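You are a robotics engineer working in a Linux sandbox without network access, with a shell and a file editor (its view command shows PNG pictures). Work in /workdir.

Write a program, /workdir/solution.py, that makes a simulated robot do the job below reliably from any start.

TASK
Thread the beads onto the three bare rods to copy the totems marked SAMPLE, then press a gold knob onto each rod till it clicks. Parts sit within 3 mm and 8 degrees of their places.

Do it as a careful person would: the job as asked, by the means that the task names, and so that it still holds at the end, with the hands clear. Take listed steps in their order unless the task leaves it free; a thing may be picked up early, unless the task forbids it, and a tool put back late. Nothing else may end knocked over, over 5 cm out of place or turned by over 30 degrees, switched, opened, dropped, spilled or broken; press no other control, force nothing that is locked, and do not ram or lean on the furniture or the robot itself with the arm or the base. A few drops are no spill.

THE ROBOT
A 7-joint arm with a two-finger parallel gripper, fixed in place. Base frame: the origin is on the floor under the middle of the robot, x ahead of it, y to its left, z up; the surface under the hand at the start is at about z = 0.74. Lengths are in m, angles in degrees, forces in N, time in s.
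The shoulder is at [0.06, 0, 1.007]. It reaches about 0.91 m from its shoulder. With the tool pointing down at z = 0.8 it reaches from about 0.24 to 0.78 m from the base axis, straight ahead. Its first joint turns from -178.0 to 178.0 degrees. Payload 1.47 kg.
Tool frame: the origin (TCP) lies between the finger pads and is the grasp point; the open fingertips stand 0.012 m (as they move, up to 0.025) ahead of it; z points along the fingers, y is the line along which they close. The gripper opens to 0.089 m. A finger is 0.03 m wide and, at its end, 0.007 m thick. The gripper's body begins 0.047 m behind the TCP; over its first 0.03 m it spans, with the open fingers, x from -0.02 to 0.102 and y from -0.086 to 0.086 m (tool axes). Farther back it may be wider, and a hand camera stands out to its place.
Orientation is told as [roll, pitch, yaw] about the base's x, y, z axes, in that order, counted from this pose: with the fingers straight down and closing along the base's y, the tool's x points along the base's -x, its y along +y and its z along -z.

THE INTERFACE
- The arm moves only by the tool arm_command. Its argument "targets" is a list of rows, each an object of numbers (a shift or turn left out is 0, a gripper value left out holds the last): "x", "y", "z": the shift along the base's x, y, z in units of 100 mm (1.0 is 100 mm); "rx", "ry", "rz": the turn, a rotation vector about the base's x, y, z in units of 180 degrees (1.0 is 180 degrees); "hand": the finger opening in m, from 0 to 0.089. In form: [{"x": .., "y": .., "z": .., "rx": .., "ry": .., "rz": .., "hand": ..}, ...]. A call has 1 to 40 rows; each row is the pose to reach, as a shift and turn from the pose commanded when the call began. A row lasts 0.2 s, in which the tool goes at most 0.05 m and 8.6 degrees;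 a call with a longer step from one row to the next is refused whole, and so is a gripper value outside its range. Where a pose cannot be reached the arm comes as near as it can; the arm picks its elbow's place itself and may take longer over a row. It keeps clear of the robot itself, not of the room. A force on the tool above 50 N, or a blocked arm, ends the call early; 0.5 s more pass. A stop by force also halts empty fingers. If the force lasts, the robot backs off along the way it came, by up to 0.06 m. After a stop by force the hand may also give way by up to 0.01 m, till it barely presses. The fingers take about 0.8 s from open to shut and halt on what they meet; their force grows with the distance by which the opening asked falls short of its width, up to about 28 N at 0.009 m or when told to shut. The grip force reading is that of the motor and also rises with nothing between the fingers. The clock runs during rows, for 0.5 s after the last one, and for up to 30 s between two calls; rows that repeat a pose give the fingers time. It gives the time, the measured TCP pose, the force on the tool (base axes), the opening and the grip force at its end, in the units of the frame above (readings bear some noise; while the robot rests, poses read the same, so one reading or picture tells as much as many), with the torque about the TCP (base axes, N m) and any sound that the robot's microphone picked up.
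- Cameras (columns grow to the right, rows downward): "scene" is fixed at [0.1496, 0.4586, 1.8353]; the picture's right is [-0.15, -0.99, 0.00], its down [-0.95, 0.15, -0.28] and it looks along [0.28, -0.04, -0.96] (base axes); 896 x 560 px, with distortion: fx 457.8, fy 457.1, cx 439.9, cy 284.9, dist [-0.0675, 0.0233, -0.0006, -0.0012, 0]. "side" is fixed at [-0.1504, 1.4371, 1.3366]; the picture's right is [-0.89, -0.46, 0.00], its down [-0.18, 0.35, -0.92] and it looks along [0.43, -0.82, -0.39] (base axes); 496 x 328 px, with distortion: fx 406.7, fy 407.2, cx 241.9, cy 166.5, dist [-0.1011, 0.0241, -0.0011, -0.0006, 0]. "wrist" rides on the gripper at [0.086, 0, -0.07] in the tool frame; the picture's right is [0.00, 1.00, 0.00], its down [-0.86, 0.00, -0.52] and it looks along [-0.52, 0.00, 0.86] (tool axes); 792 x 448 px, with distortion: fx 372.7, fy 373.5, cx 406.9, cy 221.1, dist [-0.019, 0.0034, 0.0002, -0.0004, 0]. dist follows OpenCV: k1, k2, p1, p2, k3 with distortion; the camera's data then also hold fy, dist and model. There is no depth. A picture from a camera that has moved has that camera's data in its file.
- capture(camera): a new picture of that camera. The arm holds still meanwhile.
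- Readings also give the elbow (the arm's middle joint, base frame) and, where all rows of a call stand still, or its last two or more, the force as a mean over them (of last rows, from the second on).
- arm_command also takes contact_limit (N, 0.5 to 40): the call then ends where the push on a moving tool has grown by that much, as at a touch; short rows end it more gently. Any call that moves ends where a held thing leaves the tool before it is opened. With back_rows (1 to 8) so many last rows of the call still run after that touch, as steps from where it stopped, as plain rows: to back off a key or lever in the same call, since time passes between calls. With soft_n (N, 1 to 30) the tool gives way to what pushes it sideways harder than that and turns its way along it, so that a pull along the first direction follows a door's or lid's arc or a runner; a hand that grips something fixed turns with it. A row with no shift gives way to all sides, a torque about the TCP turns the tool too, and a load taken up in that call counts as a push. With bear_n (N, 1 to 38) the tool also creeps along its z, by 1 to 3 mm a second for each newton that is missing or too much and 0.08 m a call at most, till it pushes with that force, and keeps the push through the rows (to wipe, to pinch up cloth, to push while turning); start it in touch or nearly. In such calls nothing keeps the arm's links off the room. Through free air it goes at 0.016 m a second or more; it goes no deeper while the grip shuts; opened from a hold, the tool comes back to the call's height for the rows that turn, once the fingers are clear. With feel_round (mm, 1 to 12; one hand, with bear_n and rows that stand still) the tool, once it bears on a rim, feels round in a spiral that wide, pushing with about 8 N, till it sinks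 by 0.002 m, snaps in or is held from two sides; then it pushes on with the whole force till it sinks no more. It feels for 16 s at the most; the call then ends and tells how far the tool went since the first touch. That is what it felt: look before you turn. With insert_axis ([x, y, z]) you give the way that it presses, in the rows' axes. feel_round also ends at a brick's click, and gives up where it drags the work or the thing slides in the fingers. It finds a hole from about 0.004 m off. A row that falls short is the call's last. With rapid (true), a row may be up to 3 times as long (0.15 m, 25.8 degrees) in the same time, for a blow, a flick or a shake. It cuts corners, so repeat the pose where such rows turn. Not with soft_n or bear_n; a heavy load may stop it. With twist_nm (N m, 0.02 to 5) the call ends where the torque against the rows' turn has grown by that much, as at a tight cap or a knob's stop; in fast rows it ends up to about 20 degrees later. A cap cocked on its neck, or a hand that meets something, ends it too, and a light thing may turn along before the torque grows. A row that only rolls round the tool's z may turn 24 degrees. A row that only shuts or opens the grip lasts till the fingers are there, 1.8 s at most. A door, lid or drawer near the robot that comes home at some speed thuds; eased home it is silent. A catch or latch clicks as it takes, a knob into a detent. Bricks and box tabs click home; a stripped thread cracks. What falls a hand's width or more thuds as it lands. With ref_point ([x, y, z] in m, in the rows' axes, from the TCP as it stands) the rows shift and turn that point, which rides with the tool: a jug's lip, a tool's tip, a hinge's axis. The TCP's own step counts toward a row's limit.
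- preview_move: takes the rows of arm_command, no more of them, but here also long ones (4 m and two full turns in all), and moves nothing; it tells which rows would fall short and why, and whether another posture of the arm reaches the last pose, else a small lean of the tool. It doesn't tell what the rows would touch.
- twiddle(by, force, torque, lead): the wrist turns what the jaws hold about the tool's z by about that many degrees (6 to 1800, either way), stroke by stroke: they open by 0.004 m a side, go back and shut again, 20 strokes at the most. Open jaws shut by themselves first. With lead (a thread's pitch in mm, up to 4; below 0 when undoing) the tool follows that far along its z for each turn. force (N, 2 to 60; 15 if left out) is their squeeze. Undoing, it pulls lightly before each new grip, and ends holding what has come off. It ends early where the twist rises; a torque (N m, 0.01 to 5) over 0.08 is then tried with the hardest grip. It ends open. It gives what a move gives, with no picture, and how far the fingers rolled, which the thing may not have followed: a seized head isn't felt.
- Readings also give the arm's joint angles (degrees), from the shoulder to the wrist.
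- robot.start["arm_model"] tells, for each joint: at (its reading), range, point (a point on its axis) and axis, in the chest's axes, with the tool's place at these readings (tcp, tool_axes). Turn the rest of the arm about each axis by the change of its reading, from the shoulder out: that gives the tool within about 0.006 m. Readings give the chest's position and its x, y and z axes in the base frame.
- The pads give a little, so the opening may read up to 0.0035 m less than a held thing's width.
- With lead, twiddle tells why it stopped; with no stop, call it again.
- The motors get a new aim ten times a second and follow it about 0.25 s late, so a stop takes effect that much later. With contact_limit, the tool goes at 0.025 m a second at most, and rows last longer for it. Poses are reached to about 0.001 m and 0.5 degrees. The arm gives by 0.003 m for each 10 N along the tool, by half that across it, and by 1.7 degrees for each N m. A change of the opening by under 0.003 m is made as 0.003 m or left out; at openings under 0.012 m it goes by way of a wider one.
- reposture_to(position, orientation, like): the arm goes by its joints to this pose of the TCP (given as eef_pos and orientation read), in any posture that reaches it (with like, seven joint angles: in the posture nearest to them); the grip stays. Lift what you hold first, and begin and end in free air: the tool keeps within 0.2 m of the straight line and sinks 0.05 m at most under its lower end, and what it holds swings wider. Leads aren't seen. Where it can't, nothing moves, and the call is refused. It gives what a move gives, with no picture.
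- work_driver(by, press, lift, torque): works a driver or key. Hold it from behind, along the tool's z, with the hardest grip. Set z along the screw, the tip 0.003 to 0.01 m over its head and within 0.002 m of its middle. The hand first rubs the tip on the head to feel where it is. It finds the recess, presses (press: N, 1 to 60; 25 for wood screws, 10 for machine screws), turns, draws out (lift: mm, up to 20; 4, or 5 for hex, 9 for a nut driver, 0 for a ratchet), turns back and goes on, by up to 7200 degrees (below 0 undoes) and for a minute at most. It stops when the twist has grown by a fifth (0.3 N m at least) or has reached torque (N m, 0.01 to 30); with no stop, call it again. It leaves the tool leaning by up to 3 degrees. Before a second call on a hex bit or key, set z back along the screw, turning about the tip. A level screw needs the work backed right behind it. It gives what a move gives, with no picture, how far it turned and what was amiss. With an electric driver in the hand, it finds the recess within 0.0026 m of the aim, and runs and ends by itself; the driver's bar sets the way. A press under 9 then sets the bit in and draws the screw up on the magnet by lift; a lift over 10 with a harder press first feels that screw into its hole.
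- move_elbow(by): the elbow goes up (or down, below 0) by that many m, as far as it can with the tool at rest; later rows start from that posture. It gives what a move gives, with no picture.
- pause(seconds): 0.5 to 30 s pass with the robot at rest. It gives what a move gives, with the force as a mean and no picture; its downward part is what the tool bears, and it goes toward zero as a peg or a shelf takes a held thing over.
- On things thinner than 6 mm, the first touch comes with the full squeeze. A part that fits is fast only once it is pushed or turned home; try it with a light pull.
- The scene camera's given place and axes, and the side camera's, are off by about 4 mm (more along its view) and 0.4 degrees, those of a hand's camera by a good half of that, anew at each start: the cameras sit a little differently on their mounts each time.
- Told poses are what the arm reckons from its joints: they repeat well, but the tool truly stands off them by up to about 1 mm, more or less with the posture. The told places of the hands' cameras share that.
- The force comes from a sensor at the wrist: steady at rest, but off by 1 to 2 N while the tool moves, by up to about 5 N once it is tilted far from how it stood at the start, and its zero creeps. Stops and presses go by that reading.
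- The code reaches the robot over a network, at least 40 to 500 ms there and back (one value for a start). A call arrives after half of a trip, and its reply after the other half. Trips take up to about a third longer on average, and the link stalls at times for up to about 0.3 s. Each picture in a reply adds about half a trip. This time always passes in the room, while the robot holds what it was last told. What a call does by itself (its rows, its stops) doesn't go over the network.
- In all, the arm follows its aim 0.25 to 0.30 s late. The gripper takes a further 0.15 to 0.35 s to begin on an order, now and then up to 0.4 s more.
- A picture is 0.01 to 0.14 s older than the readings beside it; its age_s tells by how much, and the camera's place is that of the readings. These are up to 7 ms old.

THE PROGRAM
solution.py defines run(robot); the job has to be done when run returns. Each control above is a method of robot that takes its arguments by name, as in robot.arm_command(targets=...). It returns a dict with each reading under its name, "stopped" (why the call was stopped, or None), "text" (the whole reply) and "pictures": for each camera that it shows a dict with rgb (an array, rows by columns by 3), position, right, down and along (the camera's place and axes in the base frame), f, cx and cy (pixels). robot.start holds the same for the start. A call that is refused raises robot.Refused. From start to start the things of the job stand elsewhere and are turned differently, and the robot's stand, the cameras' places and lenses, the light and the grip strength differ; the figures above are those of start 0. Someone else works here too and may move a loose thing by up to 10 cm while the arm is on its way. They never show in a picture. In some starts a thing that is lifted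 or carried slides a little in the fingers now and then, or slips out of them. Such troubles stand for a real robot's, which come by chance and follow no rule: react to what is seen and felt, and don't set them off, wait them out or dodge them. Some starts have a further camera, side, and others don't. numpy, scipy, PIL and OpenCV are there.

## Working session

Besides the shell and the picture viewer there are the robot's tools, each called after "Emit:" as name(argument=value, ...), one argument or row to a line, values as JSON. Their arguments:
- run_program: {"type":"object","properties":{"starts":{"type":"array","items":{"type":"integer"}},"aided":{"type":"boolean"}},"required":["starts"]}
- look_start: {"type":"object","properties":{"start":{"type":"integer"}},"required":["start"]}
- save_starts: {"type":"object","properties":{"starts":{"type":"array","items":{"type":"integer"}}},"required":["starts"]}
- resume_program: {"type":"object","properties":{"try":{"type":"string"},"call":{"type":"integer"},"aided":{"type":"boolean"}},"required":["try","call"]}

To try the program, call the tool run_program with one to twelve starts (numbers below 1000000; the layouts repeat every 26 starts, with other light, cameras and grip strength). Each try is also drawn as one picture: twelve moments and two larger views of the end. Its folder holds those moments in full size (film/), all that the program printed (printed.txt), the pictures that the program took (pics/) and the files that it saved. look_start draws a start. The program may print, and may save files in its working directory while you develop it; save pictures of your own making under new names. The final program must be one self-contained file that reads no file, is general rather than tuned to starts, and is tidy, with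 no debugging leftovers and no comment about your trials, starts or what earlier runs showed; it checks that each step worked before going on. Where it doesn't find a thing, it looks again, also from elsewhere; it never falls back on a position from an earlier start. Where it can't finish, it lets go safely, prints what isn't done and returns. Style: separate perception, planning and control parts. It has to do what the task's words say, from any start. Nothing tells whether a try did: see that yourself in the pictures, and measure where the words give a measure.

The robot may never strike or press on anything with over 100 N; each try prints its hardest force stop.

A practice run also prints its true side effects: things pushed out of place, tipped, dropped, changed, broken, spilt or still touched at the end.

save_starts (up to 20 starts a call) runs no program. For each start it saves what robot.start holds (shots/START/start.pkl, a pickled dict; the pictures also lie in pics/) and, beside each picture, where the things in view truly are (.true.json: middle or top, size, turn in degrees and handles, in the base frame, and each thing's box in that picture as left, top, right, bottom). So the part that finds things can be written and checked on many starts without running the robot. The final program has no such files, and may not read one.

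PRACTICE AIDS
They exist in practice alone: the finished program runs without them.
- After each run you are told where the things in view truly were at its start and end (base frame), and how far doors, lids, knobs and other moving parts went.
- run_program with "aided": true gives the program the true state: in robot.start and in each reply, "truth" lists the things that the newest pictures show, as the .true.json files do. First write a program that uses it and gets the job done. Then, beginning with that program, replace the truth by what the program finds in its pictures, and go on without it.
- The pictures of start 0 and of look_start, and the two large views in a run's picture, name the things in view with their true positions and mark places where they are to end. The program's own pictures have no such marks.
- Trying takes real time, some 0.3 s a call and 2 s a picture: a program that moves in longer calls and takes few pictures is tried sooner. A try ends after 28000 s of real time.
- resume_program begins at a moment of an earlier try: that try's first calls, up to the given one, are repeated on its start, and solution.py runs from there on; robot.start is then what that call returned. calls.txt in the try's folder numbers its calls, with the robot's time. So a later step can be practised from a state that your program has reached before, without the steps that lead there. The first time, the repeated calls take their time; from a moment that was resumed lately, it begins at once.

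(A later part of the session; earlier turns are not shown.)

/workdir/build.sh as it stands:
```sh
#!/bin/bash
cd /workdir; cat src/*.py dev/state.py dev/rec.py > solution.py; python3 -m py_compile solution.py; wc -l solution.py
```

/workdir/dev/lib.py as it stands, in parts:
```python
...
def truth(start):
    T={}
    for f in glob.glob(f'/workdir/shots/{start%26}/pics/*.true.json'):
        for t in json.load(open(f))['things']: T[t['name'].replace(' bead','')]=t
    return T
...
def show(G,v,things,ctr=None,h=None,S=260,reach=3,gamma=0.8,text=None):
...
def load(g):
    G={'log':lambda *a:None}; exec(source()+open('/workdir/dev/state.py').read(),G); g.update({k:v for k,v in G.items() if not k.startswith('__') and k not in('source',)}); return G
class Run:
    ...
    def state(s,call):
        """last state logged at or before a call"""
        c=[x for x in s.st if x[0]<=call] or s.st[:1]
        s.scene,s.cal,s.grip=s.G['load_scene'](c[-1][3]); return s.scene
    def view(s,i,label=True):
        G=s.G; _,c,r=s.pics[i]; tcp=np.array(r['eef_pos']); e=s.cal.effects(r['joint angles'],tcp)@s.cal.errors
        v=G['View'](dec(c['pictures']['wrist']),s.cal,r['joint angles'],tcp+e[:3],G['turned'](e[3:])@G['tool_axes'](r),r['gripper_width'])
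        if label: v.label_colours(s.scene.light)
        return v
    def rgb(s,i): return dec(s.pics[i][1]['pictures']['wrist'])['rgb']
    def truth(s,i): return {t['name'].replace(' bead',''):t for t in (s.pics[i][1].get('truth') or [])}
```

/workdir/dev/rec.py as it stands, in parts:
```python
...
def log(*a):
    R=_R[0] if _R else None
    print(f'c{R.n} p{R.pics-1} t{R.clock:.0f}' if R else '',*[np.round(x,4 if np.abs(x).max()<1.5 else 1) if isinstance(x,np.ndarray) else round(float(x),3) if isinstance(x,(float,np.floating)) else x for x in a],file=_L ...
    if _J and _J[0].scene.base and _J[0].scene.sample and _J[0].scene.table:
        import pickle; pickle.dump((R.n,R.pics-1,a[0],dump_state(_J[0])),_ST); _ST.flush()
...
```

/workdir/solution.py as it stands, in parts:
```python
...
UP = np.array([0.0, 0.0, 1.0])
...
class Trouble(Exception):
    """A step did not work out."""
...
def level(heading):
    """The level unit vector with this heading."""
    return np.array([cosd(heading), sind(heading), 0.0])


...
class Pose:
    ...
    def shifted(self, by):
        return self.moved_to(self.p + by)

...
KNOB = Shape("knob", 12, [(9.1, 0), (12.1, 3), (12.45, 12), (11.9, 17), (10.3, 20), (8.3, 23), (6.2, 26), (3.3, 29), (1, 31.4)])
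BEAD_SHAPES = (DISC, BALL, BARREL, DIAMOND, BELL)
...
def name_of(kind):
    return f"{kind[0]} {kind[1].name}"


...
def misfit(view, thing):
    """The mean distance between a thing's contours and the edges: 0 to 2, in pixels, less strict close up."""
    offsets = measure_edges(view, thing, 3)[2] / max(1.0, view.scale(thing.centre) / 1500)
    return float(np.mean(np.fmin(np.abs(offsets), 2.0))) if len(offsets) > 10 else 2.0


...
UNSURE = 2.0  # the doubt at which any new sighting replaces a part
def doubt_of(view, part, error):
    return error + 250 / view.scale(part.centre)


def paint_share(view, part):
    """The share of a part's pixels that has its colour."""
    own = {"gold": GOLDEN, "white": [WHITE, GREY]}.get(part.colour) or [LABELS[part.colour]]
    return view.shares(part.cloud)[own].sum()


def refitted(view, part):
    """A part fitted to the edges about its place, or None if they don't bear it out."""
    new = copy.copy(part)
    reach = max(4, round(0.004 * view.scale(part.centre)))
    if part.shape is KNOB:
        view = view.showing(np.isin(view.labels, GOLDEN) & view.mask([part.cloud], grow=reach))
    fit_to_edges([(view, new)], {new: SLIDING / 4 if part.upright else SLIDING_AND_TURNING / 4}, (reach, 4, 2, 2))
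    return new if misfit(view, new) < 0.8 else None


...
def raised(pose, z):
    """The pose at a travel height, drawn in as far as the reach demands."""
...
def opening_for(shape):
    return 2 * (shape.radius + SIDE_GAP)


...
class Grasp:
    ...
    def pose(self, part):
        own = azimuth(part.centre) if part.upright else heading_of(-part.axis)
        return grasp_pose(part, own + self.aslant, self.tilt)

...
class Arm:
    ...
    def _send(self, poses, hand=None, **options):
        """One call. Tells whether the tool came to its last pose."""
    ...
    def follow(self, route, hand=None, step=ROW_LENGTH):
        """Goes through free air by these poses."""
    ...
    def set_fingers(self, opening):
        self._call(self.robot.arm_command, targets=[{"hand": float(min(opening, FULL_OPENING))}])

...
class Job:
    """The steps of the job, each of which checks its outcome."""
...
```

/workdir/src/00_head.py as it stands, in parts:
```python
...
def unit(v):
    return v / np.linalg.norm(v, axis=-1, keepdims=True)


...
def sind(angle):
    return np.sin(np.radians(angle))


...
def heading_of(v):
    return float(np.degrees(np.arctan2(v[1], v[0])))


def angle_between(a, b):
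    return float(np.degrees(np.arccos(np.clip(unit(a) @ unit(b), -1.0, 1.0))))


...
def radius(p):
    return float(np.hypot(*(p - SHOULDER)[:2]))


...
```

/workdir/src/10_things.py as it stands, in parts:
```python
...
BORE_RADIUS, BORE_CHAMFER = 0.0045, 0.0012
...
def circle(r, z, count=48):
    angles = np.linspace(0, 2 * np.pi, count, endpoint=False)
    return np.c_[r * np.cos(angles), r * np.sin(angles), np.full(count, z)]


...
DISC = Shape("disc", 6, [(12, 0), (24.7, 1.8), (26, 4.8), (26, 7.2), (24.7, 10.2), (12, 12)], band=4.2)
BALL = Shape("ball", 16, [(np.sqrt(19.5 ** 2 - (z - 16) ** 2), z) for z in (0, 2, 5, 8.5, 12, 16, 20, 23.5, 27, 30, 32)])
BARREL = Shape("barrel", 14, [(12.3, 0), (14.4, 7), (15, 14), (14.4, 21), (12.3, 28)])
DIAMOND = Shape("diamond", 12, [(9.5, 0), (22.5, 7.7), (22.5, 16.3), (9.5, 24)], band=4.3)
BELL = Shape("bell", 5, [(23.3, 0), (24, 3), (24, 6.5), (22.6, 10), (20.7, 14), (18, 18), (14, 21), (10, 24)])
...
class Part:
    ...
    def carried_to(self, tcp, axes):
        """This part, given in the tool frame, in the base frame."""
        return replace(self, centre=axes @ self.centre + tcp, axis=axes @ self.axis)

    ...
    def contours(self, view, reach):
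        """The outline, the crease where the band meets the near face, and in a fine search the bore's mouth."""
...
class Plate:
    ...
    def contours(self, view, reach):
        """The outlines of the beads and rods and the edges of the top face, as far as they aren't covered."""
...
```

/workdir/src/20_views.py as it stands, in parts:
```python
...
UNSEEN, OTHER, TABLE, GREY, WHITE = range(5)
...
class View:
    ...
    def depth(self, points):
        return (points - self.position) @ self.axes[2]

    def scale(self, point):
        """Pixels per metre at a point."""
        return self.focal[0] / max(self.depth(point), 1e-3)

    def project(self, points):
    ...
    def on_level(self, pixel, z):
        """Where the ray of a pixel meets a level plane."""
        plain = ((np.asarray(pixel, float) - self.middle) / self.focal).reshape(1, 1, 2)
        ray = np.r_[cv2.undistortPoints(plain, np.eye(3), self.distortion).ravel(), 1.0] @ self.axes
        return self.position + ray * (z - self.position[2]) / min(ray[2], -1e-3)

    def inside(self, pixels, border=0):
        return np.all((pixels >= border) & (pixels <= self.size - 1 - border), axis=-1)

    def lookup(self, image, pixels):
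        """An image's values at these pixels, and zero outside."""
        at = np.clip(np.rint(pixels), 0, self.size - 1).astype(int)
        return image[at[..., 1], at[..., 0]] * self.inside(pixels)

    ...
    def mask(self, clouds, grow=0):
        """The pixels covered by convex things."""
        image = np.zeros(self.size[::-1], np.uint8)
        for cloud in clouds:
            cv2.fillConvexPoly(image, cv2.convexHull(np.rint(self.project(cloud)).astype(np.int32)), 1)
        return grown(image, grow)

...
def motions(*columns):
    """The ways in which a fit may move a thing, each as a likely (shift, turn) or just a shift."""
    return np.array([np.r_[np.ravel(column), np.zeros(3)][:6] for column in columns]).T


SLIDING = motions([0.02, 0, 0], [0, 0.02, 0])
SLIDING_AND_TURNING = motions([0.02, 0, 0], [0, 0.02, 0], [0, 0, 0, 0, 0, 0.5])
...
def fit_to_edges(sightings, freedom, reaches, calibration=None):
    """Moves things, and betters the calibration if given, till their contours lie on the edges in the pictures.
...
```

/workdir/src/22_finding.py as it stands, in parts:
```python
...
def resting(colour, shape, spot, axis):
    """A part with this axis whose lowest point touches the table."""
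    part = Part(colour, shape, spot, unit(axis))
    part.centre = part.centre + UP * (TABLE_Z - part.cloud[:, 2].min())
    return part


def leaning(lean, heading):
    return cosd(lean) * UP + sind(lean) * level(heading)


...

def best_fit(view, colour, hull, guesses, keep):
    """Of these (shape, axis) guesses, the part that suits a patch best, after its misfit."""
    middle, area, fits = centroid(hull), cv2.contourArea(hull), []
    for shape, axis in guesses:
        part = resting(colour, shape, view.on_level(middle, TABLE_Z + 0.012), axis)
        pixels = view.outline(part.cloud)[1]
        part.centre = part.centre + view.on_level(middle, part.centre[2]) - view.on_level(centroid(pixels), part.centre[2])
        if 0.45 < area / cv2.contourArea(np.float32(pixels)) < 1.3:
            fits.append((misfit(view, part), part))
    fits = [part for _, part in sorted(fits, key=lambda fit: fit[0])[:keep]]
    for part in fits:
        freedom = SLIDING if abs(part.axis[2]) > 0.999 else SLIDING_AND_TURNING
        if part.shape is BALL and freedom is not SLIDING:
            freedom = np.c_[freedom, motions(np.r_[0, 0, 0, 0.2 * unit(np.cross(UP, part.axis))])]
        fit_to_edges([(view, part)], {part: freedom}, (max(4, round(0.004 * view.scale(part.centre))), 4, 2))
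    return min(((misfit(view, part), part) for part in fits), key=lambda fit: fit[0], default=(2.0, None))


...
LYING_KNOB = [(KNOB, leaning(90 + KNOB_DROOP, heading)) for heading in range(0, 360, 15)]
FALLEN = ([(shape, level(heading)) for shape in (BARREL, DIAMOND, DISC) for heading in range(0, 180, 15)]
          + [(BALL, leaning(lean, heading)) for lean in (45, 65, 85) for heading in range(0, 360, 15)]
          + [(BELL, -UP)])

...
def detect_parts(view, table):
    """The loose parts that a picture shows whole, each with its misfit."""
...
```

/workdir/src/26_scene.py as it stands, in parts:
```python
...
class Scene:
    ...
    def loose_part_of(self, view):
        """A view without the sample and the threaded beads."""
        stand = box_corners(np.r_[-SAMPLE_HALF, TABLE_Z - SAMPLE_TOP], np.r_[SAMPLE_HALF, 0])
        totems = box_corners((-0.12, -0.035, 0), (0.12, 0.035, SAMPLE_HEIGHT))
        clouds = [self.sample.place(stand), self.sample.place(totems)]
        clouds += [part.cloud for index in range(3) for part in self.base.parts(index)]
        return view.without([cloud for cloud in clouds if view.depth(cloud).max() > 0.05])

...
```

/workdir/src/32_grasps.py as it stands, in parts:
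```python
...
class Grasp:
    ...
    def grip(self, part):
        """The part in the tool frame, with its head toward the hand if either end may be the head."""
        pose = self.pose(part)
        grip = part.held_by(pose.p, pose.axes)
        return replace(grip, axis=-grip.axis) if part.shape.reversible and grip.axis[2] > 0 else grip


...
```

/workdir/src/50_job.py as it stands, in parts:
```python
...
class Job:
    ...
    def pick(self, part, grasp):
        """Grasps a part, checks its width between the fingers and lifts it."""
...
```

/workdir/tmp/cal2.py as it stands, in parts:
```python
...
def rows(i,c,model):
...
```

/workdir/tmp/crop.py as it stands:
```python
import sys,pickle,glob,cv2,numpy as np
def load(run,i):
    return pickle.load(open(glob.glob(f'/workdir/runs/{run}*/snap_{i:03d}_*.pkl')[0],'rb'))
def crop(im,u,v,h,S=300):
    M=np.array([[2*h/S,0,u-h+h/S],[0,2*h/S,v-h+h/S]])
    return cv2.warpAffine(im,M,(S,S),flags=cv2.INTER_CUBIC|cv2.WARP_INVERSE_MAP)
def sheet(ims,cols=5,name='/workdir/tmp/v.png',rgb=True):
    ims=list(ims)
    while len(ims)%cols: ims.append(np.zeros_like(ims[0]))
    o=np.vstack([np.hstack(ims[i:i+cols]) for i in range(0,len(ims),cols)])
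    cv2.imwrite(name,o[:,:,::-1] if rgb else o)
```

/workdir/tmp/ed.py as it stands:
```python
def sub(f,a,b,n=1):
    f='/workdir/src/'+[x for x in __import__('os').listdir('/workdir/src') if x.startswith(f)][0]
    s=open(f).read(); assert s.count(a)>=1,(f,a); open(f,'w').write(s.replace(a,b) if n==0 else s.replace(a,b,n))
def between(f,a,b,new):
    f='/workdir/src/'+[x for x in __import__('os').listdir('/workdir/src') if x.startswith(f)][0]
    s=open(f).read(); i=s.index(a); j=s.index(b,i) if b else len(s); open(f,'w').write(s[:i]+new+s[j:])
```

View /workdir/tmp/v.png

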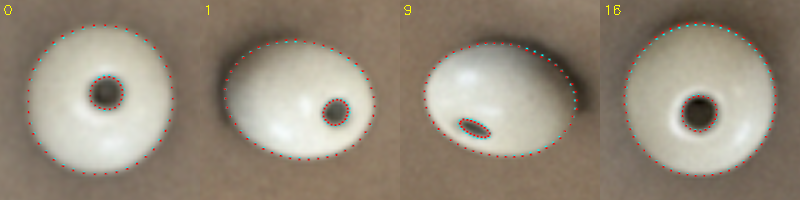

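```bash
cd /workdir; cat > tmp/p.py <<'E'
import sys; sys.path.insert(0,'tmp')
from ed import *
between('26','''        moved = old.kind == new.kind''','''    def distrust_parts''','''        alike = (old.kind, old.upright) == (new.kind, new.upright)
        moved = alike and np.linalg.norm(old.centre - new.centre) > 0.008
        if moved or self.doubts[old] >= UNSURE or paint_share(view, old) < 0.3:
            return False
        rival = not alike and refitted(view, old)
        return (doubt_of(view, new, error) > self.doubts[old] + 0.15
                or rival and misfit(view, rival) < error + 0.25 * (old.kind != new.kind))

''')
E
python3 tmp/p.py
cat > dev/drop.py <<'E'

# practice only: lets each part fall once, to try the recovery
_pick=Job.pick; _dropped=set(); _rng=np.random.default_rng(1)
def _dropping(j,part,grasp):
    _pick(j,part,grasp); key=(part.kind,sum(map(len,j.scene.base.stacks)))
    if key not in _dropped and part.shape in DROP:
        _dropped.add(key); j.arm.follow([raised(j.arm.pose,0.99)])
        j.arm._send([j.arm.pose.shifted(UP*0.0+level(_rng.uniform(0,360))*0.001)],hand=opening_for(part.shape)); j.arm.set_fingers(0.07); j.grip=None
        log('DROPPED',name_of(part.kind),j.arm.position); raise Trouble('dropped')
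Job.pick=_dropping
DROP=BEAD_SHAPES
E
cat src/*.py dev/state.py dev/rec.py dev/drop.py > solution.py; python3 -c "import ast;ast.parse(open('/workdir/solution.py').read())"
```

```text
(no output)
```

Emit:
run_program(
  starts=[155,156,157,158],
  aided=true,
)

```text
start 155: the program ran to its end; ended at 1261 s after 876 calls; force stops 0; side effects: totem green bell was dropped, not set down; totem yellow ball was dropped, not set down; totem orange bell was dropped, not set down; totem white diamond was dropped, not set down; totem white ball was dropped, not set down; totem red ball was dropped, not set down; picture: runs/028_start155/film.png
truly, at the start (base frame, m): totem base middle [0.343, 0.368, 0.829], turned -43.0 degrees; green bell bead middle [0.17, 0.363, 0.752], turned 11.0 degrees; white ball bead middle [0.553, 0.201, 0.756], turned -49.0 degrees; pink disc bead middle [0.469, 0.081, 0.746], turned 64.0 degrees; yellow barrel bead middle [0.491, 0.263, 0.754], turned -58.0 degrees; blue diamond bead middle [0.304, 0.207, 0.752], turned -64.0 degrees; blue bell bead middle [0.107, 0.504, 0.752], turned 170.0 degrees; yellow disc bead middle [0.513, 0.146, 0.746], turned -45.0 degrees; red ball bead middle [0.307, 0.654, 0.756], turned -149.0 degrees; white disc bead middle [0.051, 0.658, 0.746], turned -27.0 degrees; green barrel bead middle [0.251, 0.576, 0.754], turned -118.0 degrees; pink diamond bead middle [0.482, 0.359, 0.752], turned -57.0 degrees; blue disc bead middle [0.572, 0.434, 0.746], turned -139.0 degrees; orange bell bead middle [0.42, 0.184, 0.752], turned -11.0 degrees; blue barrel bead middle [0.192, 0.679, 0.754], turned 103.0 degrees; white diamond bead middle [0.5, 0.508, 0.752], turned 92.0 degrees
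truly, at the end (base frame, m): totem base middle [0.343, 0.368, 0.829], turned -43.0 degrees; green bell bead middle [0.281, 0.425, 0.772], turned 24.0 degrees; white ball bead middle [0.281, 0.426, 0.8], turned 27.0 degrees; pink disc bead middle [0.281, 0.425, 0.822], turned 135.0 degrees; yellow barrel bead middle [0.28, 0.425, 0.842], turned 170.0 degrees; blue diamond bead middle [0.28, 0.425, 0.868], turned -18.0 degrees; blue bell bead middle [0.343, 0.367, 0.772], turned 126.0 degrees; yellow disc bead middle [0.343, 0.368, 0.79], turned -7.0 degrees; red ball bead middle [0.236, 0.381, 0.758], turned -146.0 degrees; white disc bead middle [0.051, 0.658, 0.746], turned -27.0 degrees; green barrel bead middle [0.186, 0.539, 0.754], turned -122.0 degrees; pink diamond bead middle [0.478, 0.363, 0.752], turned -51.0 degrees; blue disc bead middle [0.572, 0.434, 0.746], turned -139.0 degrees; orange bell bead middle [0.405, 0.31, 0.772], turned -25.0 degrees; blue barrel bead middle [0.405, 0.31, 0.798], turned 139.0 degrees; white diamond bead middle [0.406, 0.31, 0.824], turned 52.0 degrees
The middle totem is not done: the red ball could not be put on its rod.

start 156: the program ran to its end; ended at 1210 s after 832 calls; force stops 0; side effects: totem white diamond was dropped, not set down; totem yellow ball was dropped, not set down; totem blue bell was dropped, not set down; totem pink diamond was dropped, not set down; totem orange bell was dropped, not set down; totem white ball was dropped, not set down; picture: runs/028_start156/film.png
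truly, at the start (base frame, m): totem base middle [0.259, 0.347, 0.829], turned 81.0 degrees; green bell bead middle [0.644, 0.306, 0.752], turned -106.0 degrees; white ball bead middle [0.432, 0.081, 0.756], turned -72.0 degrees; pink disc bead middle [0.447, -0.084, 0.746], turned -81.0 degrees; yellow barrel bead middle [0.484, 0.329, 0.754], turned -8.0 degrees; blue diamond bead middle [0.575, 0.196, 0.752], turned 24.0 degrees; blue bell bead middle [0.333, 0.736, 0.752], turned -78.0 degrees; yellow disc bead middle [0.565, -0.019, 0.746], turned -13.0 degrees; red ball bead middle [0.254, 0.547, 0.756], turned -101.0 degrees; white disc bead middle [0.486, 0.581, 0.746], turned 5.0 degrees; green barrel bead middle [0.393, 0.305, 0.754], turned -90.0 degrees; pink diamond bead middle [0.267, 0.04, 0.752], turned -62.0 degrees; blue disc bead middle [0.709, 0.171, 0.746], turned 121.0 degrees; orange bell bead middle [0.379, 0.379, 0.752], turned 54.0 degrees; blue barrel bead middle [0.627, 0.481, 0.754], turned 74.0 degrees; white diamond bead middle [0.487, 0.195, 0.752], turned -71.0 degrees
truly, at the end (base frame, m): totem base middle [0.259, 0.347, 0.829], turned 81.0 degrees; green bell bead middle [0.273, 0.432, 0.772], turned -68.0 degrees; white ball bead middle [0.273, 0.432, 0.8], turned -36.0 degrees; pink disc bead middle [0.273, 0.431, 0.822], turned -10.0 degrees; yellow barrel bead middle [0.273, 0.431, 0.842], turned 80.0 degrees; blue diamond bead middle [0.273, 0.431, 0.868], turned 73.0 degrees; blue bell bead middle [0.259, 0.348, 0.772], turned -67.0 degrees; yellow disc bead middle [0.26, 0.347, 0.79], turned 48.0 degrees; red ball bead middle [0.259, 0.347, 0.812], turned -94.0 degrees; white disc bead middle [0.259, 0.347, 0.834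], turned 97.0 degrees; green barrel bead middle [0.259, 0.347, 0.854], turned -178.0 degrees; pink diamond bead middle [0.259, 0.348, 0.88], turned -18.0 degrees; blue disc bead middle [0.259, 0.347, 0.898], turned 162.0 degrees; orange bell bead middle [0.246, 0.264, 0.772], turned 63.0 degrees; blue barrel bead middle [0.246, 0.264, 0.798], turned 128.0 degrees; white diamond bead middle [0.246, 0.263, 0.824], turned -32.0 degrees
All three totems are built and their knobs have clicked.

start 157: the program ran to its end; ended at 1260 s after 857 calls; force stops 0; side effects: totem yellow ball was dropped, not set down; totem white diamond was dropped, not set down; totem white ball was dropped, not set down; totem pink diamond was dropped, not set down; totem blue bell was dropped, not set down; totem red ball was dropped, not set down; picture: runs/028_start157/film.png
truly, at the start (base frame, m): totem base middle [0.269, 0.481, 0.829], turned -45.0 degrees; green bell bead middle [0.107, 0.579, 0.752], turned 58.0 degrees; white ball bead middle [0.523, 0.493, 0.756], turned 111.0 degrees; pink disc bead middle [0.483, 0.557, 0.746], turned -130.0 degrees; yellow barrel bead middle [0.094, 0.417, 0.754], turned -40.0 degrees; blue diamond bead middle [0.286, 0.27, 0.752], turned -87.0 degrees; blue bell bead middle [0.02, 0.52, 0.752], turned 113.0 degrees; yellow disc bead middle [0.548, 0.224, 0.746], turned -28.0 degrees; red ball bead middle [0.172, 0.66, 0.756], turned -104.0 degrees; white disc bead middle [0.276, 0.596, 0.746], turned -127.0 degrees; green barrel bead middle [0.232, 0.795, 0.754], turned -32.0 degrees; pink diamond bead middle [0.419, 0.279, 0.752], turned 31.0 degrees; blue disc bead middle [0.578, 0.361, 0.746], turned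 80.0 degrees; orange bell bead middle [0.37, 0.337, 0.752], turned 137.0 degrees; blue barrel bead middle [0.163, 0.411, 0.754], turned 36.0 degrees; white diamond bead middle [0.381, 0.502, 0.752], turned 29.0 degrees
truly, at the end (base frame, m): totem base middle [0.269, 0.481, 0.829], turned -45.0 degrees; green bell bead middle [0.209, 0.54, 0.772], turned 43.0 degrees; white ball bead middle [1.017, 0.006, 0.579], turned -159.0 degrees; pink disc bead middle [0.483, 0.557, 0.746], turned -130.0 degrees; yellow barrel bead middle [0.094, 0.417, 0.754], turned -40.0 degrees; blue diamond bead middle [0.286, 0.27, 0.752], turned -87.0 degrees; blue bell bead middle [0.269, 0.48, 0.772], turned 74.0 degrees; yellow disc bead middle [0.269, 0.481, 0.79], turned 12.0 degrees; red ball bead middle [0.268, 0.481, 0.812], turned 123.0 degrees; white disc bead middle [0.269, 0.481, 0.834], turned -124.0 degrees; green barrel bead middle [0.269, 0.481, 0.854], turned -34.0 degrees; pink diamond bead middle [0.269, 0.481, 0.88], turned 55.0 degrees; blue disc bead middle [0.269, 0.48, 0.898], turned 25.0 degrees; orange bell bead middle [0.329, 0.42, 0.772], turned 161.0 degrees; blue barrel bead middle [0.328, 0.421, 0.798], turned 50.0 degrees; white diamond bead middle [0.329, 0.421, 0.824], turned -37.0 degrees
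The left totem is not done: no loose white ball was found.

start 158: the program ran to its end; ended at 1553 s after 1103 calls; force stops 0; side effects: totem white diamond was dropped, not set down; totem green bell was dropped, not set down; totem yellow ball was dropped, not set down; totem orange bell was dropped, not set down; totem blue bell was dropped, not set down; totem red ball was dropped, not set down; picture: runs/028_start158/film.png
truly, at the start (base frame, m): totem base middle [0.34, 0.481, 0.829], turned -45.0 degrees; green bell bead middle [0.066, 0.803, 0.752], turned 36.0 degrees; white ball bead middle [0.656, 0.577, 0.756], turned 8.0 degrees; pink disc bead middle [0.368, 0.293, 0.746], turned 27.0 degrees; yellow barrel bead middle [0.107, 0.443, 0.754], turned -33.0 degrees; blue diamond bead middle [0.392, 0.612, 0.752], turned 93.0 degrees; blue bell bead middle [0.232, 0.447, 0.752], turned 55.0 degrees; yellow disc bead middle [0.647, 0.228, 0.746], turned -33.0 degrees; red ball bead middle [0.17, 0.576, 0.756], turned -111.0 degrees; white disc bead middle [0.193, 0.729, 0.746], turned 133.0 degrees; green barrel bead middle [0.355, 0.723, 0.754], turned -28.0 degrees; pink diamond bead middle [0.66, 0.351, 0.752], turned 136.0 degrees; blue disc bead middle [0.473, 0.261, 0.746], turned -55.0 degrees; orange bell bead middle [0.499, 0.505, 0.752], turned -105.0 degrees; blue barrel bead middle [0.059, 0.679, 0.754], turned -58.0 degrees; white diamond bead middle [0.3, 0.394, 0.752], turned 154.0 degrees
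truly, at the end (base frame, m): 
The left totem is not done: no loose green bell was found.
The middle totem is not done: no loose red ball was found.
```

```bash
cd /workdir; ./build.sh; cat > tmp/g.py <<'E'
"""Outcome of each drop."""
import sys,glob,re
for d in sorted(glob.glob(f'/workdir/runs/{sys.argv[1]}*')):
    out=''
    for l in open(d+'/dev.txt'):
        l=re.sub(r' +',' ',l.strip()).replace('[ ','[').replace(' ]',']'); h=l.split(' ',3); b=h[3]; w=b.split(); k=w[0]; at=h[0]+h[1]
        num=lambda s:[float(x) for x in re.findall(r'-?\d+\.?\d*(?:e-?\d+)?',s)]
        if k=='DROPPED': P=num(b); out+=f'\n{at} {w[1]} {w[2]}:'; n=0; on=True
        elif not out or not on: continue
        elif k=='pick': q=num(b); out+=f' pick(d{((q[0]-P[0])**2+(q[1]-P[1])**2)**.5*100:.0f} z{(q[2]-.74)*1000:.0f} t{q[-1]:.0f})'
        elif k=='SEARCH': out+=' s'
        elif k=='NOT': out+='x'
        elif k=='put': out+=' put'
        elif k=='TROUBLE' and w[1]!='dropped': out+=f' [{at} '+' '.join(w[-5:])+']'
        elif k=='sunk': out+=' OK'; on=False
        elif k=='GIVEN': out+=' GIVEN UP'
    print('==',d.split('/')[-1],re.sub(r'\n[^\n]*: s pick\(d\d z\d+ t-?\d+\) OK(?=\n|$)','.',out))
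E
python3 tmp/g.py 028
```

```text
1990 solution.py
== 028_start155 .
c80p22 white ball: s pick(d13 z16 t0) OK.
c157p40 yellow barrel: s pick(d12 z14 t0) OK...
c312p76 red ball: s pick(d10 z19 t48)xxxxxxxxx [c401p84 not go onto the rod] put pick(d51 z19 t0) [c414p87 can't be grasped as planned] pick(d51 z19 t48) [c417p88 can't be grasped as planned] pick(d51 z16 t0) [c420p89 can't be grasped as planned] pick(d51 z19 t48) [c425p91 can't be grasped as planned] pick(d51 z19 t48)xxxxxxxx OK.
c622p133 blue barrel: s pick(d22 z14 t10) OK.
c699p151 green disc: s pick(d10 z6 t20) OK.
== 028_start156 .
c80p22 white ball: s pick(d14 z16 t0) OK..
c196p49 blue diamond: s pick(d26 z12 t0) OK..
c316p78 red ball: s pick(d11 z16 t0) OK
c357p87 white disc: s pick(d14 z6 t35) OK.....
c592p142 white diamond: s pick(d29 z12 t0) OK..
== 028_start157 .
c80p22 white ball: s s s s s GIVEN UP pick(d49 z5 t0)..
c222p65 red ball: s pick(d4 z19 t0) [c230p68 can't be grasped as planned] pick(d4 z19 t10)xxxxxxxxx [c307p74 not go onto the rod] put pick(d67 z19 t48) [c320p77 is not where it was] pick(d68 z16 t0) OK..
c431p103 pink diamond: s s pick(d0 z12 t0) OK..
c563p137 blue barrel: s s pick(d0 z14 t0) OK...
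== 028_start158 
c41p13 green bell: s s s s s GIVEN UP pick(d38 z5 t0).
c145p47 yellow disc: s s pick(d0 z6 t0) OK
c202p63 red ball: s s pick(d28 z19 t36)xxxxxxxxx [c303p77 not go onto the rod] put pick(d66 z19 t48) [c317p80 can't be grasped as planned] pick(d66 z16 t0)xxxxxxxxx [c402p86 not go onto the rod] put pick(d66 z18 t0) [c415p89 can't be grasped as planned] pick(d66 z19 t-18) [c418p90 can't be grasped as planned] pick(d66 z19 t48) [c423p92 can't be grasped as planned] pick(d66 z19 t30)xxxxxxx OK..
c601p121 white diamond: s s pick(d3 z12 t10) OK
c659p137 green disc: pick(d60 z6 t15) [c662p138 is not where it was] s pick(d60 z6 t20) [c670p141 is not where it was] s pick(d60 z6 t20) [c678p144 is not where it was] s pick(d60 z6 t20) [c691p148 fingers missed the green disc] s pick(d60 z6 t20) [c699p151 is not where it was] s pick(d60 z6 t25) [c712p155 fingers missed the green disc] s pick(d60 z6 t25) [c725p159 fingers missed the green disc] GIVEN UP s s s s s GIVEN UP s s s s s GIVEN UP pick(d5 z6 t0) OK
c866p211 yellow ball: s pick(d33 z19 t30) [c874p214 can't be grasped as planned] pick(d33 z19 t48) [c877p215 can't be grasped as planned] pick(d33 z16 t10) [c880p216 can't be grasped as planned] pick(d33 z19 t48) [c883p217 can't be grasped as planned] pick(d33 z16 t10) [c886p218 can't be grasped as planned] pick(d33 z19 t36) [c892p220 can't be grasped as planned] pick(d33 z19 t48)xxxxxxxx OK
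```

```bash
cd /workdir; cat > tmp/t.py <<'E'
import sys,re; sys.path.insert(0,'dev')
from lib import *
G=load(globals()); rows=[]
for run,name,pics in (('028_start155','red ball',(77,78,79,80,81,82,85,86,87,88)),('028_start157','red ball',(66,67,68,69,70,71,72,75,76,77)),('028_start158','red ball',(65,72,73,74,75,79,80,81,82,84)),('028_start158','yellow ball',(212,213,214,215,216,217,221,222,223,224))):
    R=Run(G,run); ims=[]
    for i in pics:
        c=R.pics[i][0]; s=R.state(c+1); v=R.view(i); t=R.truth(i).get(name)
        ps=[p for p in s.parts if name_of(p.kind)==name] or ([R.grip.carried_to(v.tcp,v.tool_axes)] if R.grip else [])
        if ps and v.inside(v.project(ps[0].centre)): ims.append(show(G,v,ps[:1],text=f'{i} z{ps[0].axis[2]:.2f}',S=160))
        else: ims.append(np.zeros((160,160,3),np.uint8))
    rows.append(np.hstack(ims))
print(R.truth(65).get('red ball'))
cv2.imwrite('tmp/v.png',np.vstack(rows)[...,::-1])
R=Run(G,'028_start158'); ims=[]
for i in (138,139,140,141,146,147,148,159):
    c=R.pics[i][0]; s=R.state(c+1); v=R.view(i); im=v.rgb.copy()
    for p in s.parts:
        if name_of(p.kind)=='green disc':
            for k in p.contours(v,3):
                for q in k[1]: cv2.circle(im,tuple(np.int32(q)),0,(0,255,255),-1)
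    cv2.putText(im,str(i),(5,30),0,1,(255,255,0),2); ims.append(cv2.resize(im,None,fx=.5,fy=.5,interpolation=cv2.INTER_AREA))
cv2.imwrite('tmp/v2.png',np.vstack([np.hstack(ims[i:i+4]) for i in range(0,len(ims),4)])[...,::-1])
E
python3 tmp/t.py
```

```text
{'name': 'red ball bead', 'centre': [-0.021, 0.775, 0.758], 'size': [0.039, 0.039, 0.032], 'yaw': -36.0, 'tilt': 140, 'foot_top_z': [0.729, 0.788]}
```

View /workdir/tmp/v.png

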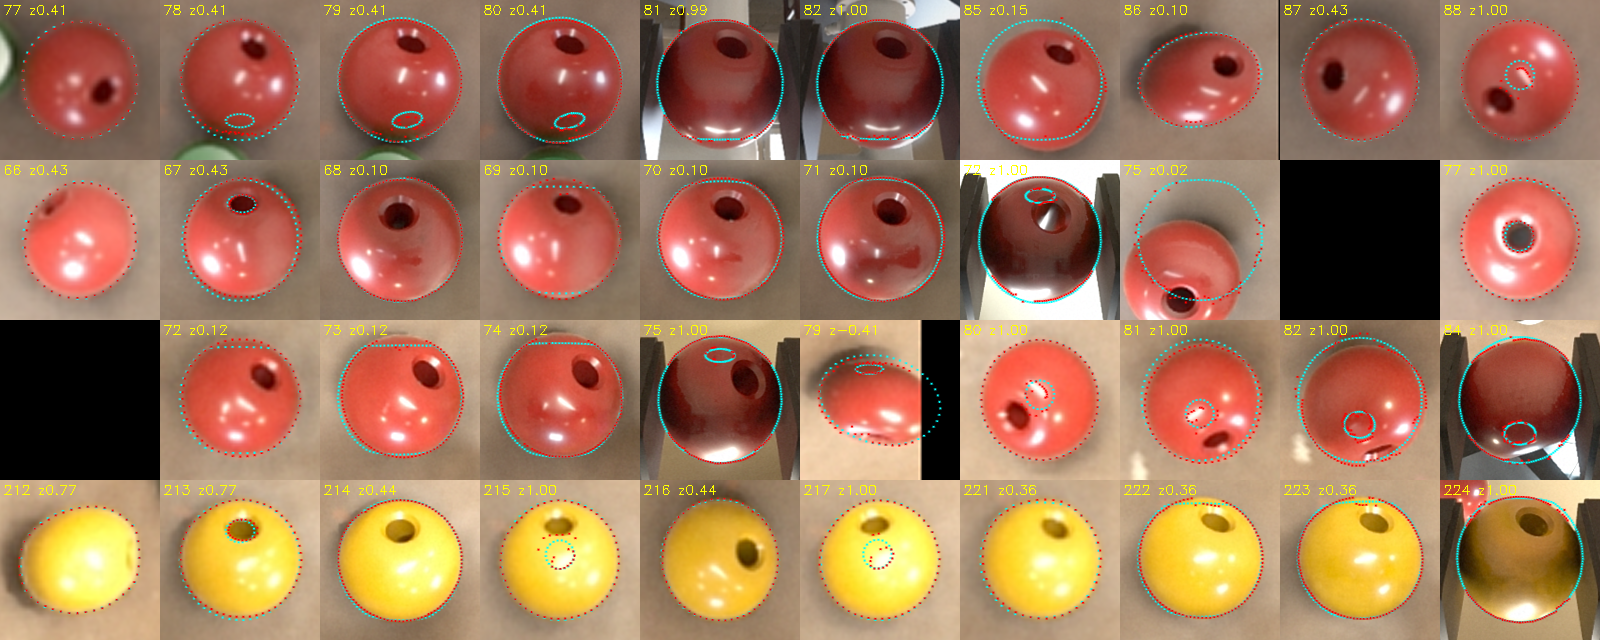

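View /workdir/tmp/v2.png

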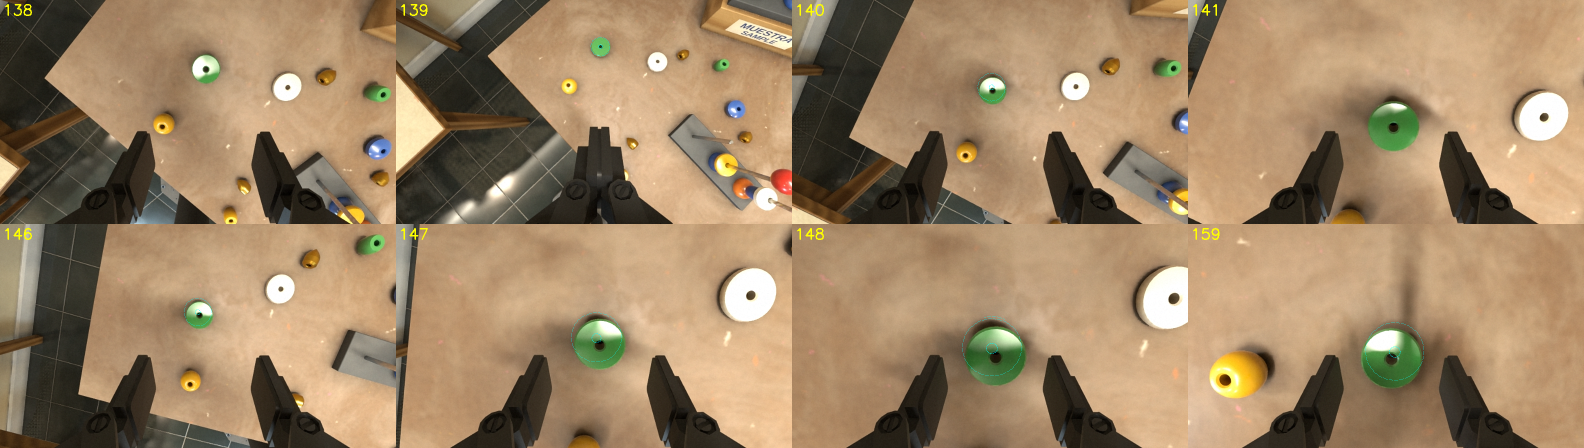

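```bash
cd /workdir; cat > tmp/t.py <<'E'
import sys,re; sys.path.insert(0,'dev')
from lib import *
G=load(globals()); R=Run(G,'028_start158'); ims=[]; s=R.state(662)
P=np.array(R.truth(141)['green bell']['centre']); print(R.truth(141)['green bell'], radius(P))
for i in list(range(14,37))+[138,139,140,141,146,147]:
    v=R.view(i)
    if not(v.inside(v.project(P)) and v.depth(P)>0): continue
    d=[(name_of(p.kind),round(e,2)) for p,e in detect_parts(v,s.table) if np.linalg.norm(p.centre-P)<0.04]
    f=[]
    for sh in (BELL,DISC):
        p=resting('green',sh,P,UP); fit_to_edges([(v,p)],{p:SLIDING},(6,4,2,2)); f.append(round(misfit(v,p),2))
        if i in(14,139,141,147): ims.append(show(G,v,[p],S=190,text=f'{i} {sh.name}'))
    print(i,round(v.scale(P)),round(angle_between(v.position-P,UP)),d,f)
cv2.imwrite('tmp/v.png',np.hstack(ims)[...,::-1])
E
python3 tmp/t.py
```

```text
{'name': 'green bell bead', 'centre': [0.046, 0.758, 0.752], 'size': [0.048, 0.048, 0.024], 'yaw': -110.0, 'tilt': 180, 'foot_top_z': [0.74, 0.764]} 0.7581292765749124
14 779 22 [('green disc', 0.27)] [0.78, 0.26]
16 870 45 [] [0.92, 1.25]
20 704 27 [('green disc', 0.22)] [0.71, 0.22]
21 698 25 [('green disc', 0.23)] [0.68, 0.23]
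26 742 39 [('green disc', 0.19)] [0.91, 1.39]
27 694 22 [('green disc', 0.23)] [0.77, 0.23]
28 699 25 [('green disc', 0.24)] [0.75, 0.24]
34 745 39 [('green disc', 0.2)] [0.93, 1.38]
35 693 22 [('green disc', 0.25)] [0.8, 0.25]
138 1155 4 [('green bell', 0.79)] [0.79, 0.96]
139 780 22 [('green disc', 0.27)] [0.81, 0.28]
140 1115 5 [('green disc', 0.71)] [0.95, 0.71]
141 2037 15 [('green bell', 0.44)] [1.18, 0.72]
146 1113 5 [('green bell', 0.66)] [0.92, 0.75]
147 2045 13 [('green disc', 0.57)] [1.33, 0.58]
```

View /workdir/tmp/v.png

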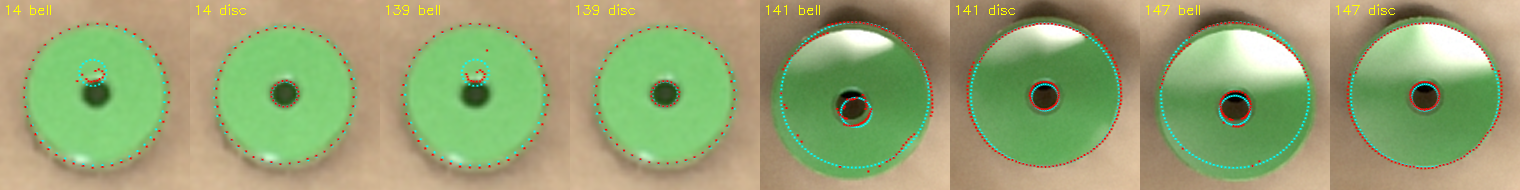

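```bash
cd /workdir; cp -r src tmp/src_028; cat > tmp/p.py <<'E'
import sys; sys.path.insert(0,'tmp')
from ed import *
sub('22','''def best_fit(view, colour, hull, guesses, keep):''','''def freedom_of(part):
    """The motions of a part that rests on the table."""
    if abs(part.axis[2]) > 0.999:
        return SLIDING
    rolling = motions(np.r_[0, 0, 0, 0.2 * unit(np.cross(UP, part.axis))])
    return np.c_[SLIDING_AND_TURNING, rolling] if part.shape is BALL else SLIDING_AND_TURNING


def bore_darkness(view, ball, axes):
    """For each axis that a ball might have, by what share its bore would be darker than the flat round it."""
    side = unit(np.cross(axes, UP + 1e-6))
    frames = np.stack([side, np.cross(axes, side), axes], axis=1)
    bore, flat = (view.lookup(view.brightness, view.project(circle(r, z, 12) @ frames + ball.centre))
                  for r, z in ((0.0025, BALL.waist - BORE_CHAMFER), (0.0085, BALL.waist)))
    return 1 - bore.mean(axis=1) / (np.percentile(flat, 30, axis=1) + 1e-3)


DIRECTIONS = np.array([leaning(lean, heading) for lean in range(2, 180, 4)
                       for heading in np.arange(0, 360, 4 / sind(lean))])


def aimed(view, ball):
    """A ball with the axis that the dark spot of its bore shows, or, where that is out of sight, its flats."""
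    toward = unit(view.position - ball.centre)
    axes = DIRECTIONS[DIRECTIONS @ toward > 0.3]
    darkness = bore_darkness(view, ball, axes)
    if darkness.max() > 0.25:
        axes = axes[[darkness.argmax()]]
    elif abs(ball.axis @ toward) < 0.6:
        return ball
    else:
        axes = DIRECTIONS[np.abs(DIRECTIONS @ toward - 0.2) < 0.15][::3]
    guesses = [resting(*ball.kind, ball.centre, UP if abs(axis[2]) > 0.9 else axis * np.sign(axis[2])) for axis in axes]
    for guess in guesses:
        guess.centre = view.on_level(view.project(ball.centre), guess.centre[2])
    best = guesses[np.argmin([misfit(view, guess) for guess in guesses] - bore_darkness(view, ball, axes))]
    fit_to_edges([(view, best)], {best: freedom_of(best)}, (3, 2))
    return best


def best_fit(view, colour, hull, guesses, keep):''')
between('22','''        freedom = SLIDING if abs(part.axis[2]) > 0.999 else SLIDING_AND_TURNING
        if part.shape is BALL''','''    return min(((misfit(view, part), part) for part in fits)''','''        fit_to_edges([(view, part)], {part: freedom_of(part)}, (max(4, round(0.004 * view.scale(part.centre))), 4, 2))
    fits = [aimed(view, part) if part.shape is BALL else part for part in fits]
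''')
sub('22','''FALLEN = ([(shape, level(heading)) for shape in (BARREL, DIAMOND, DISC) for heading in range(0, 180, 15)]
          + [(BALL, leaning(lean, heading)) for lean in (45, 65, 85) for heading in range(0, 360, 15)]
          + [(BELL, -UP)])''','''FALLEN = [(shape, level(heading)) for shape in (BARREL, DIAMOND, DISC) for heading in range(0, 180, 15)] + [(BELL, -UP)]''')
E
python3 tmp/p.py
cat > tmp/tb.py <<'E'
"""ball detections against the truth"""
import sys,re; sys.path.insert(0,'dev')
from lib import *
G=load(globals()); out=[]
runs=[f.split('/')[1] for f in sorted(glob.glob('runs/028*')+glob.glob('runs/026*')+glob.glob('runs/025*')[:4])]
for run in runs[int(sys.argv[1])::2]:
    R=Run(G,run)
    for i,(c,_,last) in enumerate(R.pics):
        T={k:t for k,t in R.truth(i).items() if 'ball' in k and 0.75<t['centre'][2]<0.7605}
        tilted=any(20<t.get('tilt',0)<160 for t in T.values())
        if not T or not tilted and i%3: continue
        s=R.state(c); v=R.view(i); v=s.loose_part_of(v)
        for k,t in T.items():
            P=np.array(t['centre'])
            if not v.inside(v.project(P),20) or v.depth(P)<0.05: continue
            w=copy.copy(v); w.labels=np.where(v.mask([circle(0.04,0)+P,circle(0.04,0.03)+P]),v.labels,TABLE*(v.labels>0)).astype(np.uint8)
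            t0=time.time(); d=[(p,e) for p,e in detect_parts(w,s.table) if np.linalg.norm(p.centre-P)<0.02]
            tl=t.get('tilt',0); tl=min(tl,180-tl)
            for p,e in d: out.append((run[4:]+run[:3],i,k,name_of(p.kind),tl,round(angle_between(p.axis,UP)),round(heading_of(p.axis)),t['yaw'],round(e,2),round(v.scale(P)),round(float(p.axis@unit(v.position-P)),2),round(time.time()-t0,2),round(angle_between(v.position-P,UP))))
pickle.dump(out,open(f'tmp/o{sys.argv[1]}.pkl','wb'))
E
(python3 tmp/tb.py 0 & python3 tmp/tb.py 1; wait) 2>&1 | tail -5
cat > tmp/tb2.py <<'E'
import pickle,numpy as np
o=pickle.load(open('/workdir/tmp/o0.pkl','rb'))+pickle.load(open('/workdir/tmp/o1.pkl','rb'))
up=[x for x in o if x[4]<20]; ti=[x for x in o if x[4]>=20]
print(len(up),'upright; wrong kind',sum(x[2]!=x[3] for x in up),'falsely tilted',sum(x[5]>5 and x[2]==x[3] for x in up),'time',np.mean([x[11] for x in o]),max(x[11] for x in o))
for x in [x for x in up if x[5]>5 and x[2]==x[3]][:14]: print('  ',x)
er=np.array([abs(min(x[5],180-x[5])-x[4]) for x in ti]); print(len(ti),'tilted: lean error <=3,6,12:',[(er<=k).sum() for k in (3,6,12)])
for x,e in zip(ti,er):
    if e>6: print('  ',x)
E
python3 tmp/tb2.py
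```

```text
147 upright; wrong kind 1 falsely tilted 0 time 0.08680412371134022 0.39
47 tilted: lean error <=3,6,12: [np.int64(41), np.int64(42), np.int64(47)]
   ('start157028', 66, 'red ball', 'red ball', 59, 66, 125, 128.0, 0.2, 815, 0.26, 0.15, 16)
   ('start158028', 71, 'red ball', 'red ball', 40, 48, 64, -36.0, 0.26, 693, 0.31, 0.18, 25)
   ('start158028', 82, 'red ball', 'red ball', 40, 47, -149, 149.0, 0.57, 2217, 0.26, 0.08, 30)
   ('start158028', 83, 'red ball', 'red ball', 40, 47, -152, 149.0, 0.65, 2621, 0.15, 0.39, 36)
   ('start158028', 87, 'red ball', 'red ball', 40, 50, 132, 75.0, 0.59, 2214, 0.2, 0.06, 30)
```

```bash
cd /workdir; cat > tmp/p.py <<'E'
import sys; sys.path.insert(0,'tmp')
from ed import *
sub('26','''    fit_to_edges([(view, new)], {new: SLIDING / 4 if part.upright else SLIDING_AND_TURNING / 4}, (reach, 4, 2, 2))
''','''    fit_to_edges([(view, new)], {new: freedom_of(part) / 4}, (reach, 4, 2, 2))
    if part.shape is BALL:
        new = aimed(view, new)
''')
E
python3 tmp/p.py
cat > dev/drop.py <<'E'

# practice only: lets parts fall, to try the recovery
_pick=Job.pick; _dropped=Counter(); _rng=np.random.default_rng(1)
def _dropping(j,part,grasp):
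    _pick(j,part,grasp); key=(part.kind,sum(map(len,j.scene.base.stacks)))
    if _dropped[key]<DROP.get(part.shape,0) and part.upright==(part.shape is not KNOB):
        _dropped[key]+=1; j.arm.follow([raised(j.arm.pose,0.93)])
        j.arm.follow([replace(j.arm.pose,tilt=j.arm.pose.tilt+(_rng.uniform(10,35) if j.arm.pose.tilt<20 else 0))])
        j.arm.set_fingers(0.07); j.grip=None
        log('DROPPED',name_of(part.kind),j.arm.position); raise Trouble('dropped')
Job.pick=_dropping
DROP={BALL:2,BARREL:1,KNOB:1,DIAMOND:1}
E
cat src/*.py dev/state.py dev/rec.py dev/drop.py > solution.py; python3 -c "import ast;ast.parse(open('/workdir/solution.py').read())"
```

```text
(no output)
```

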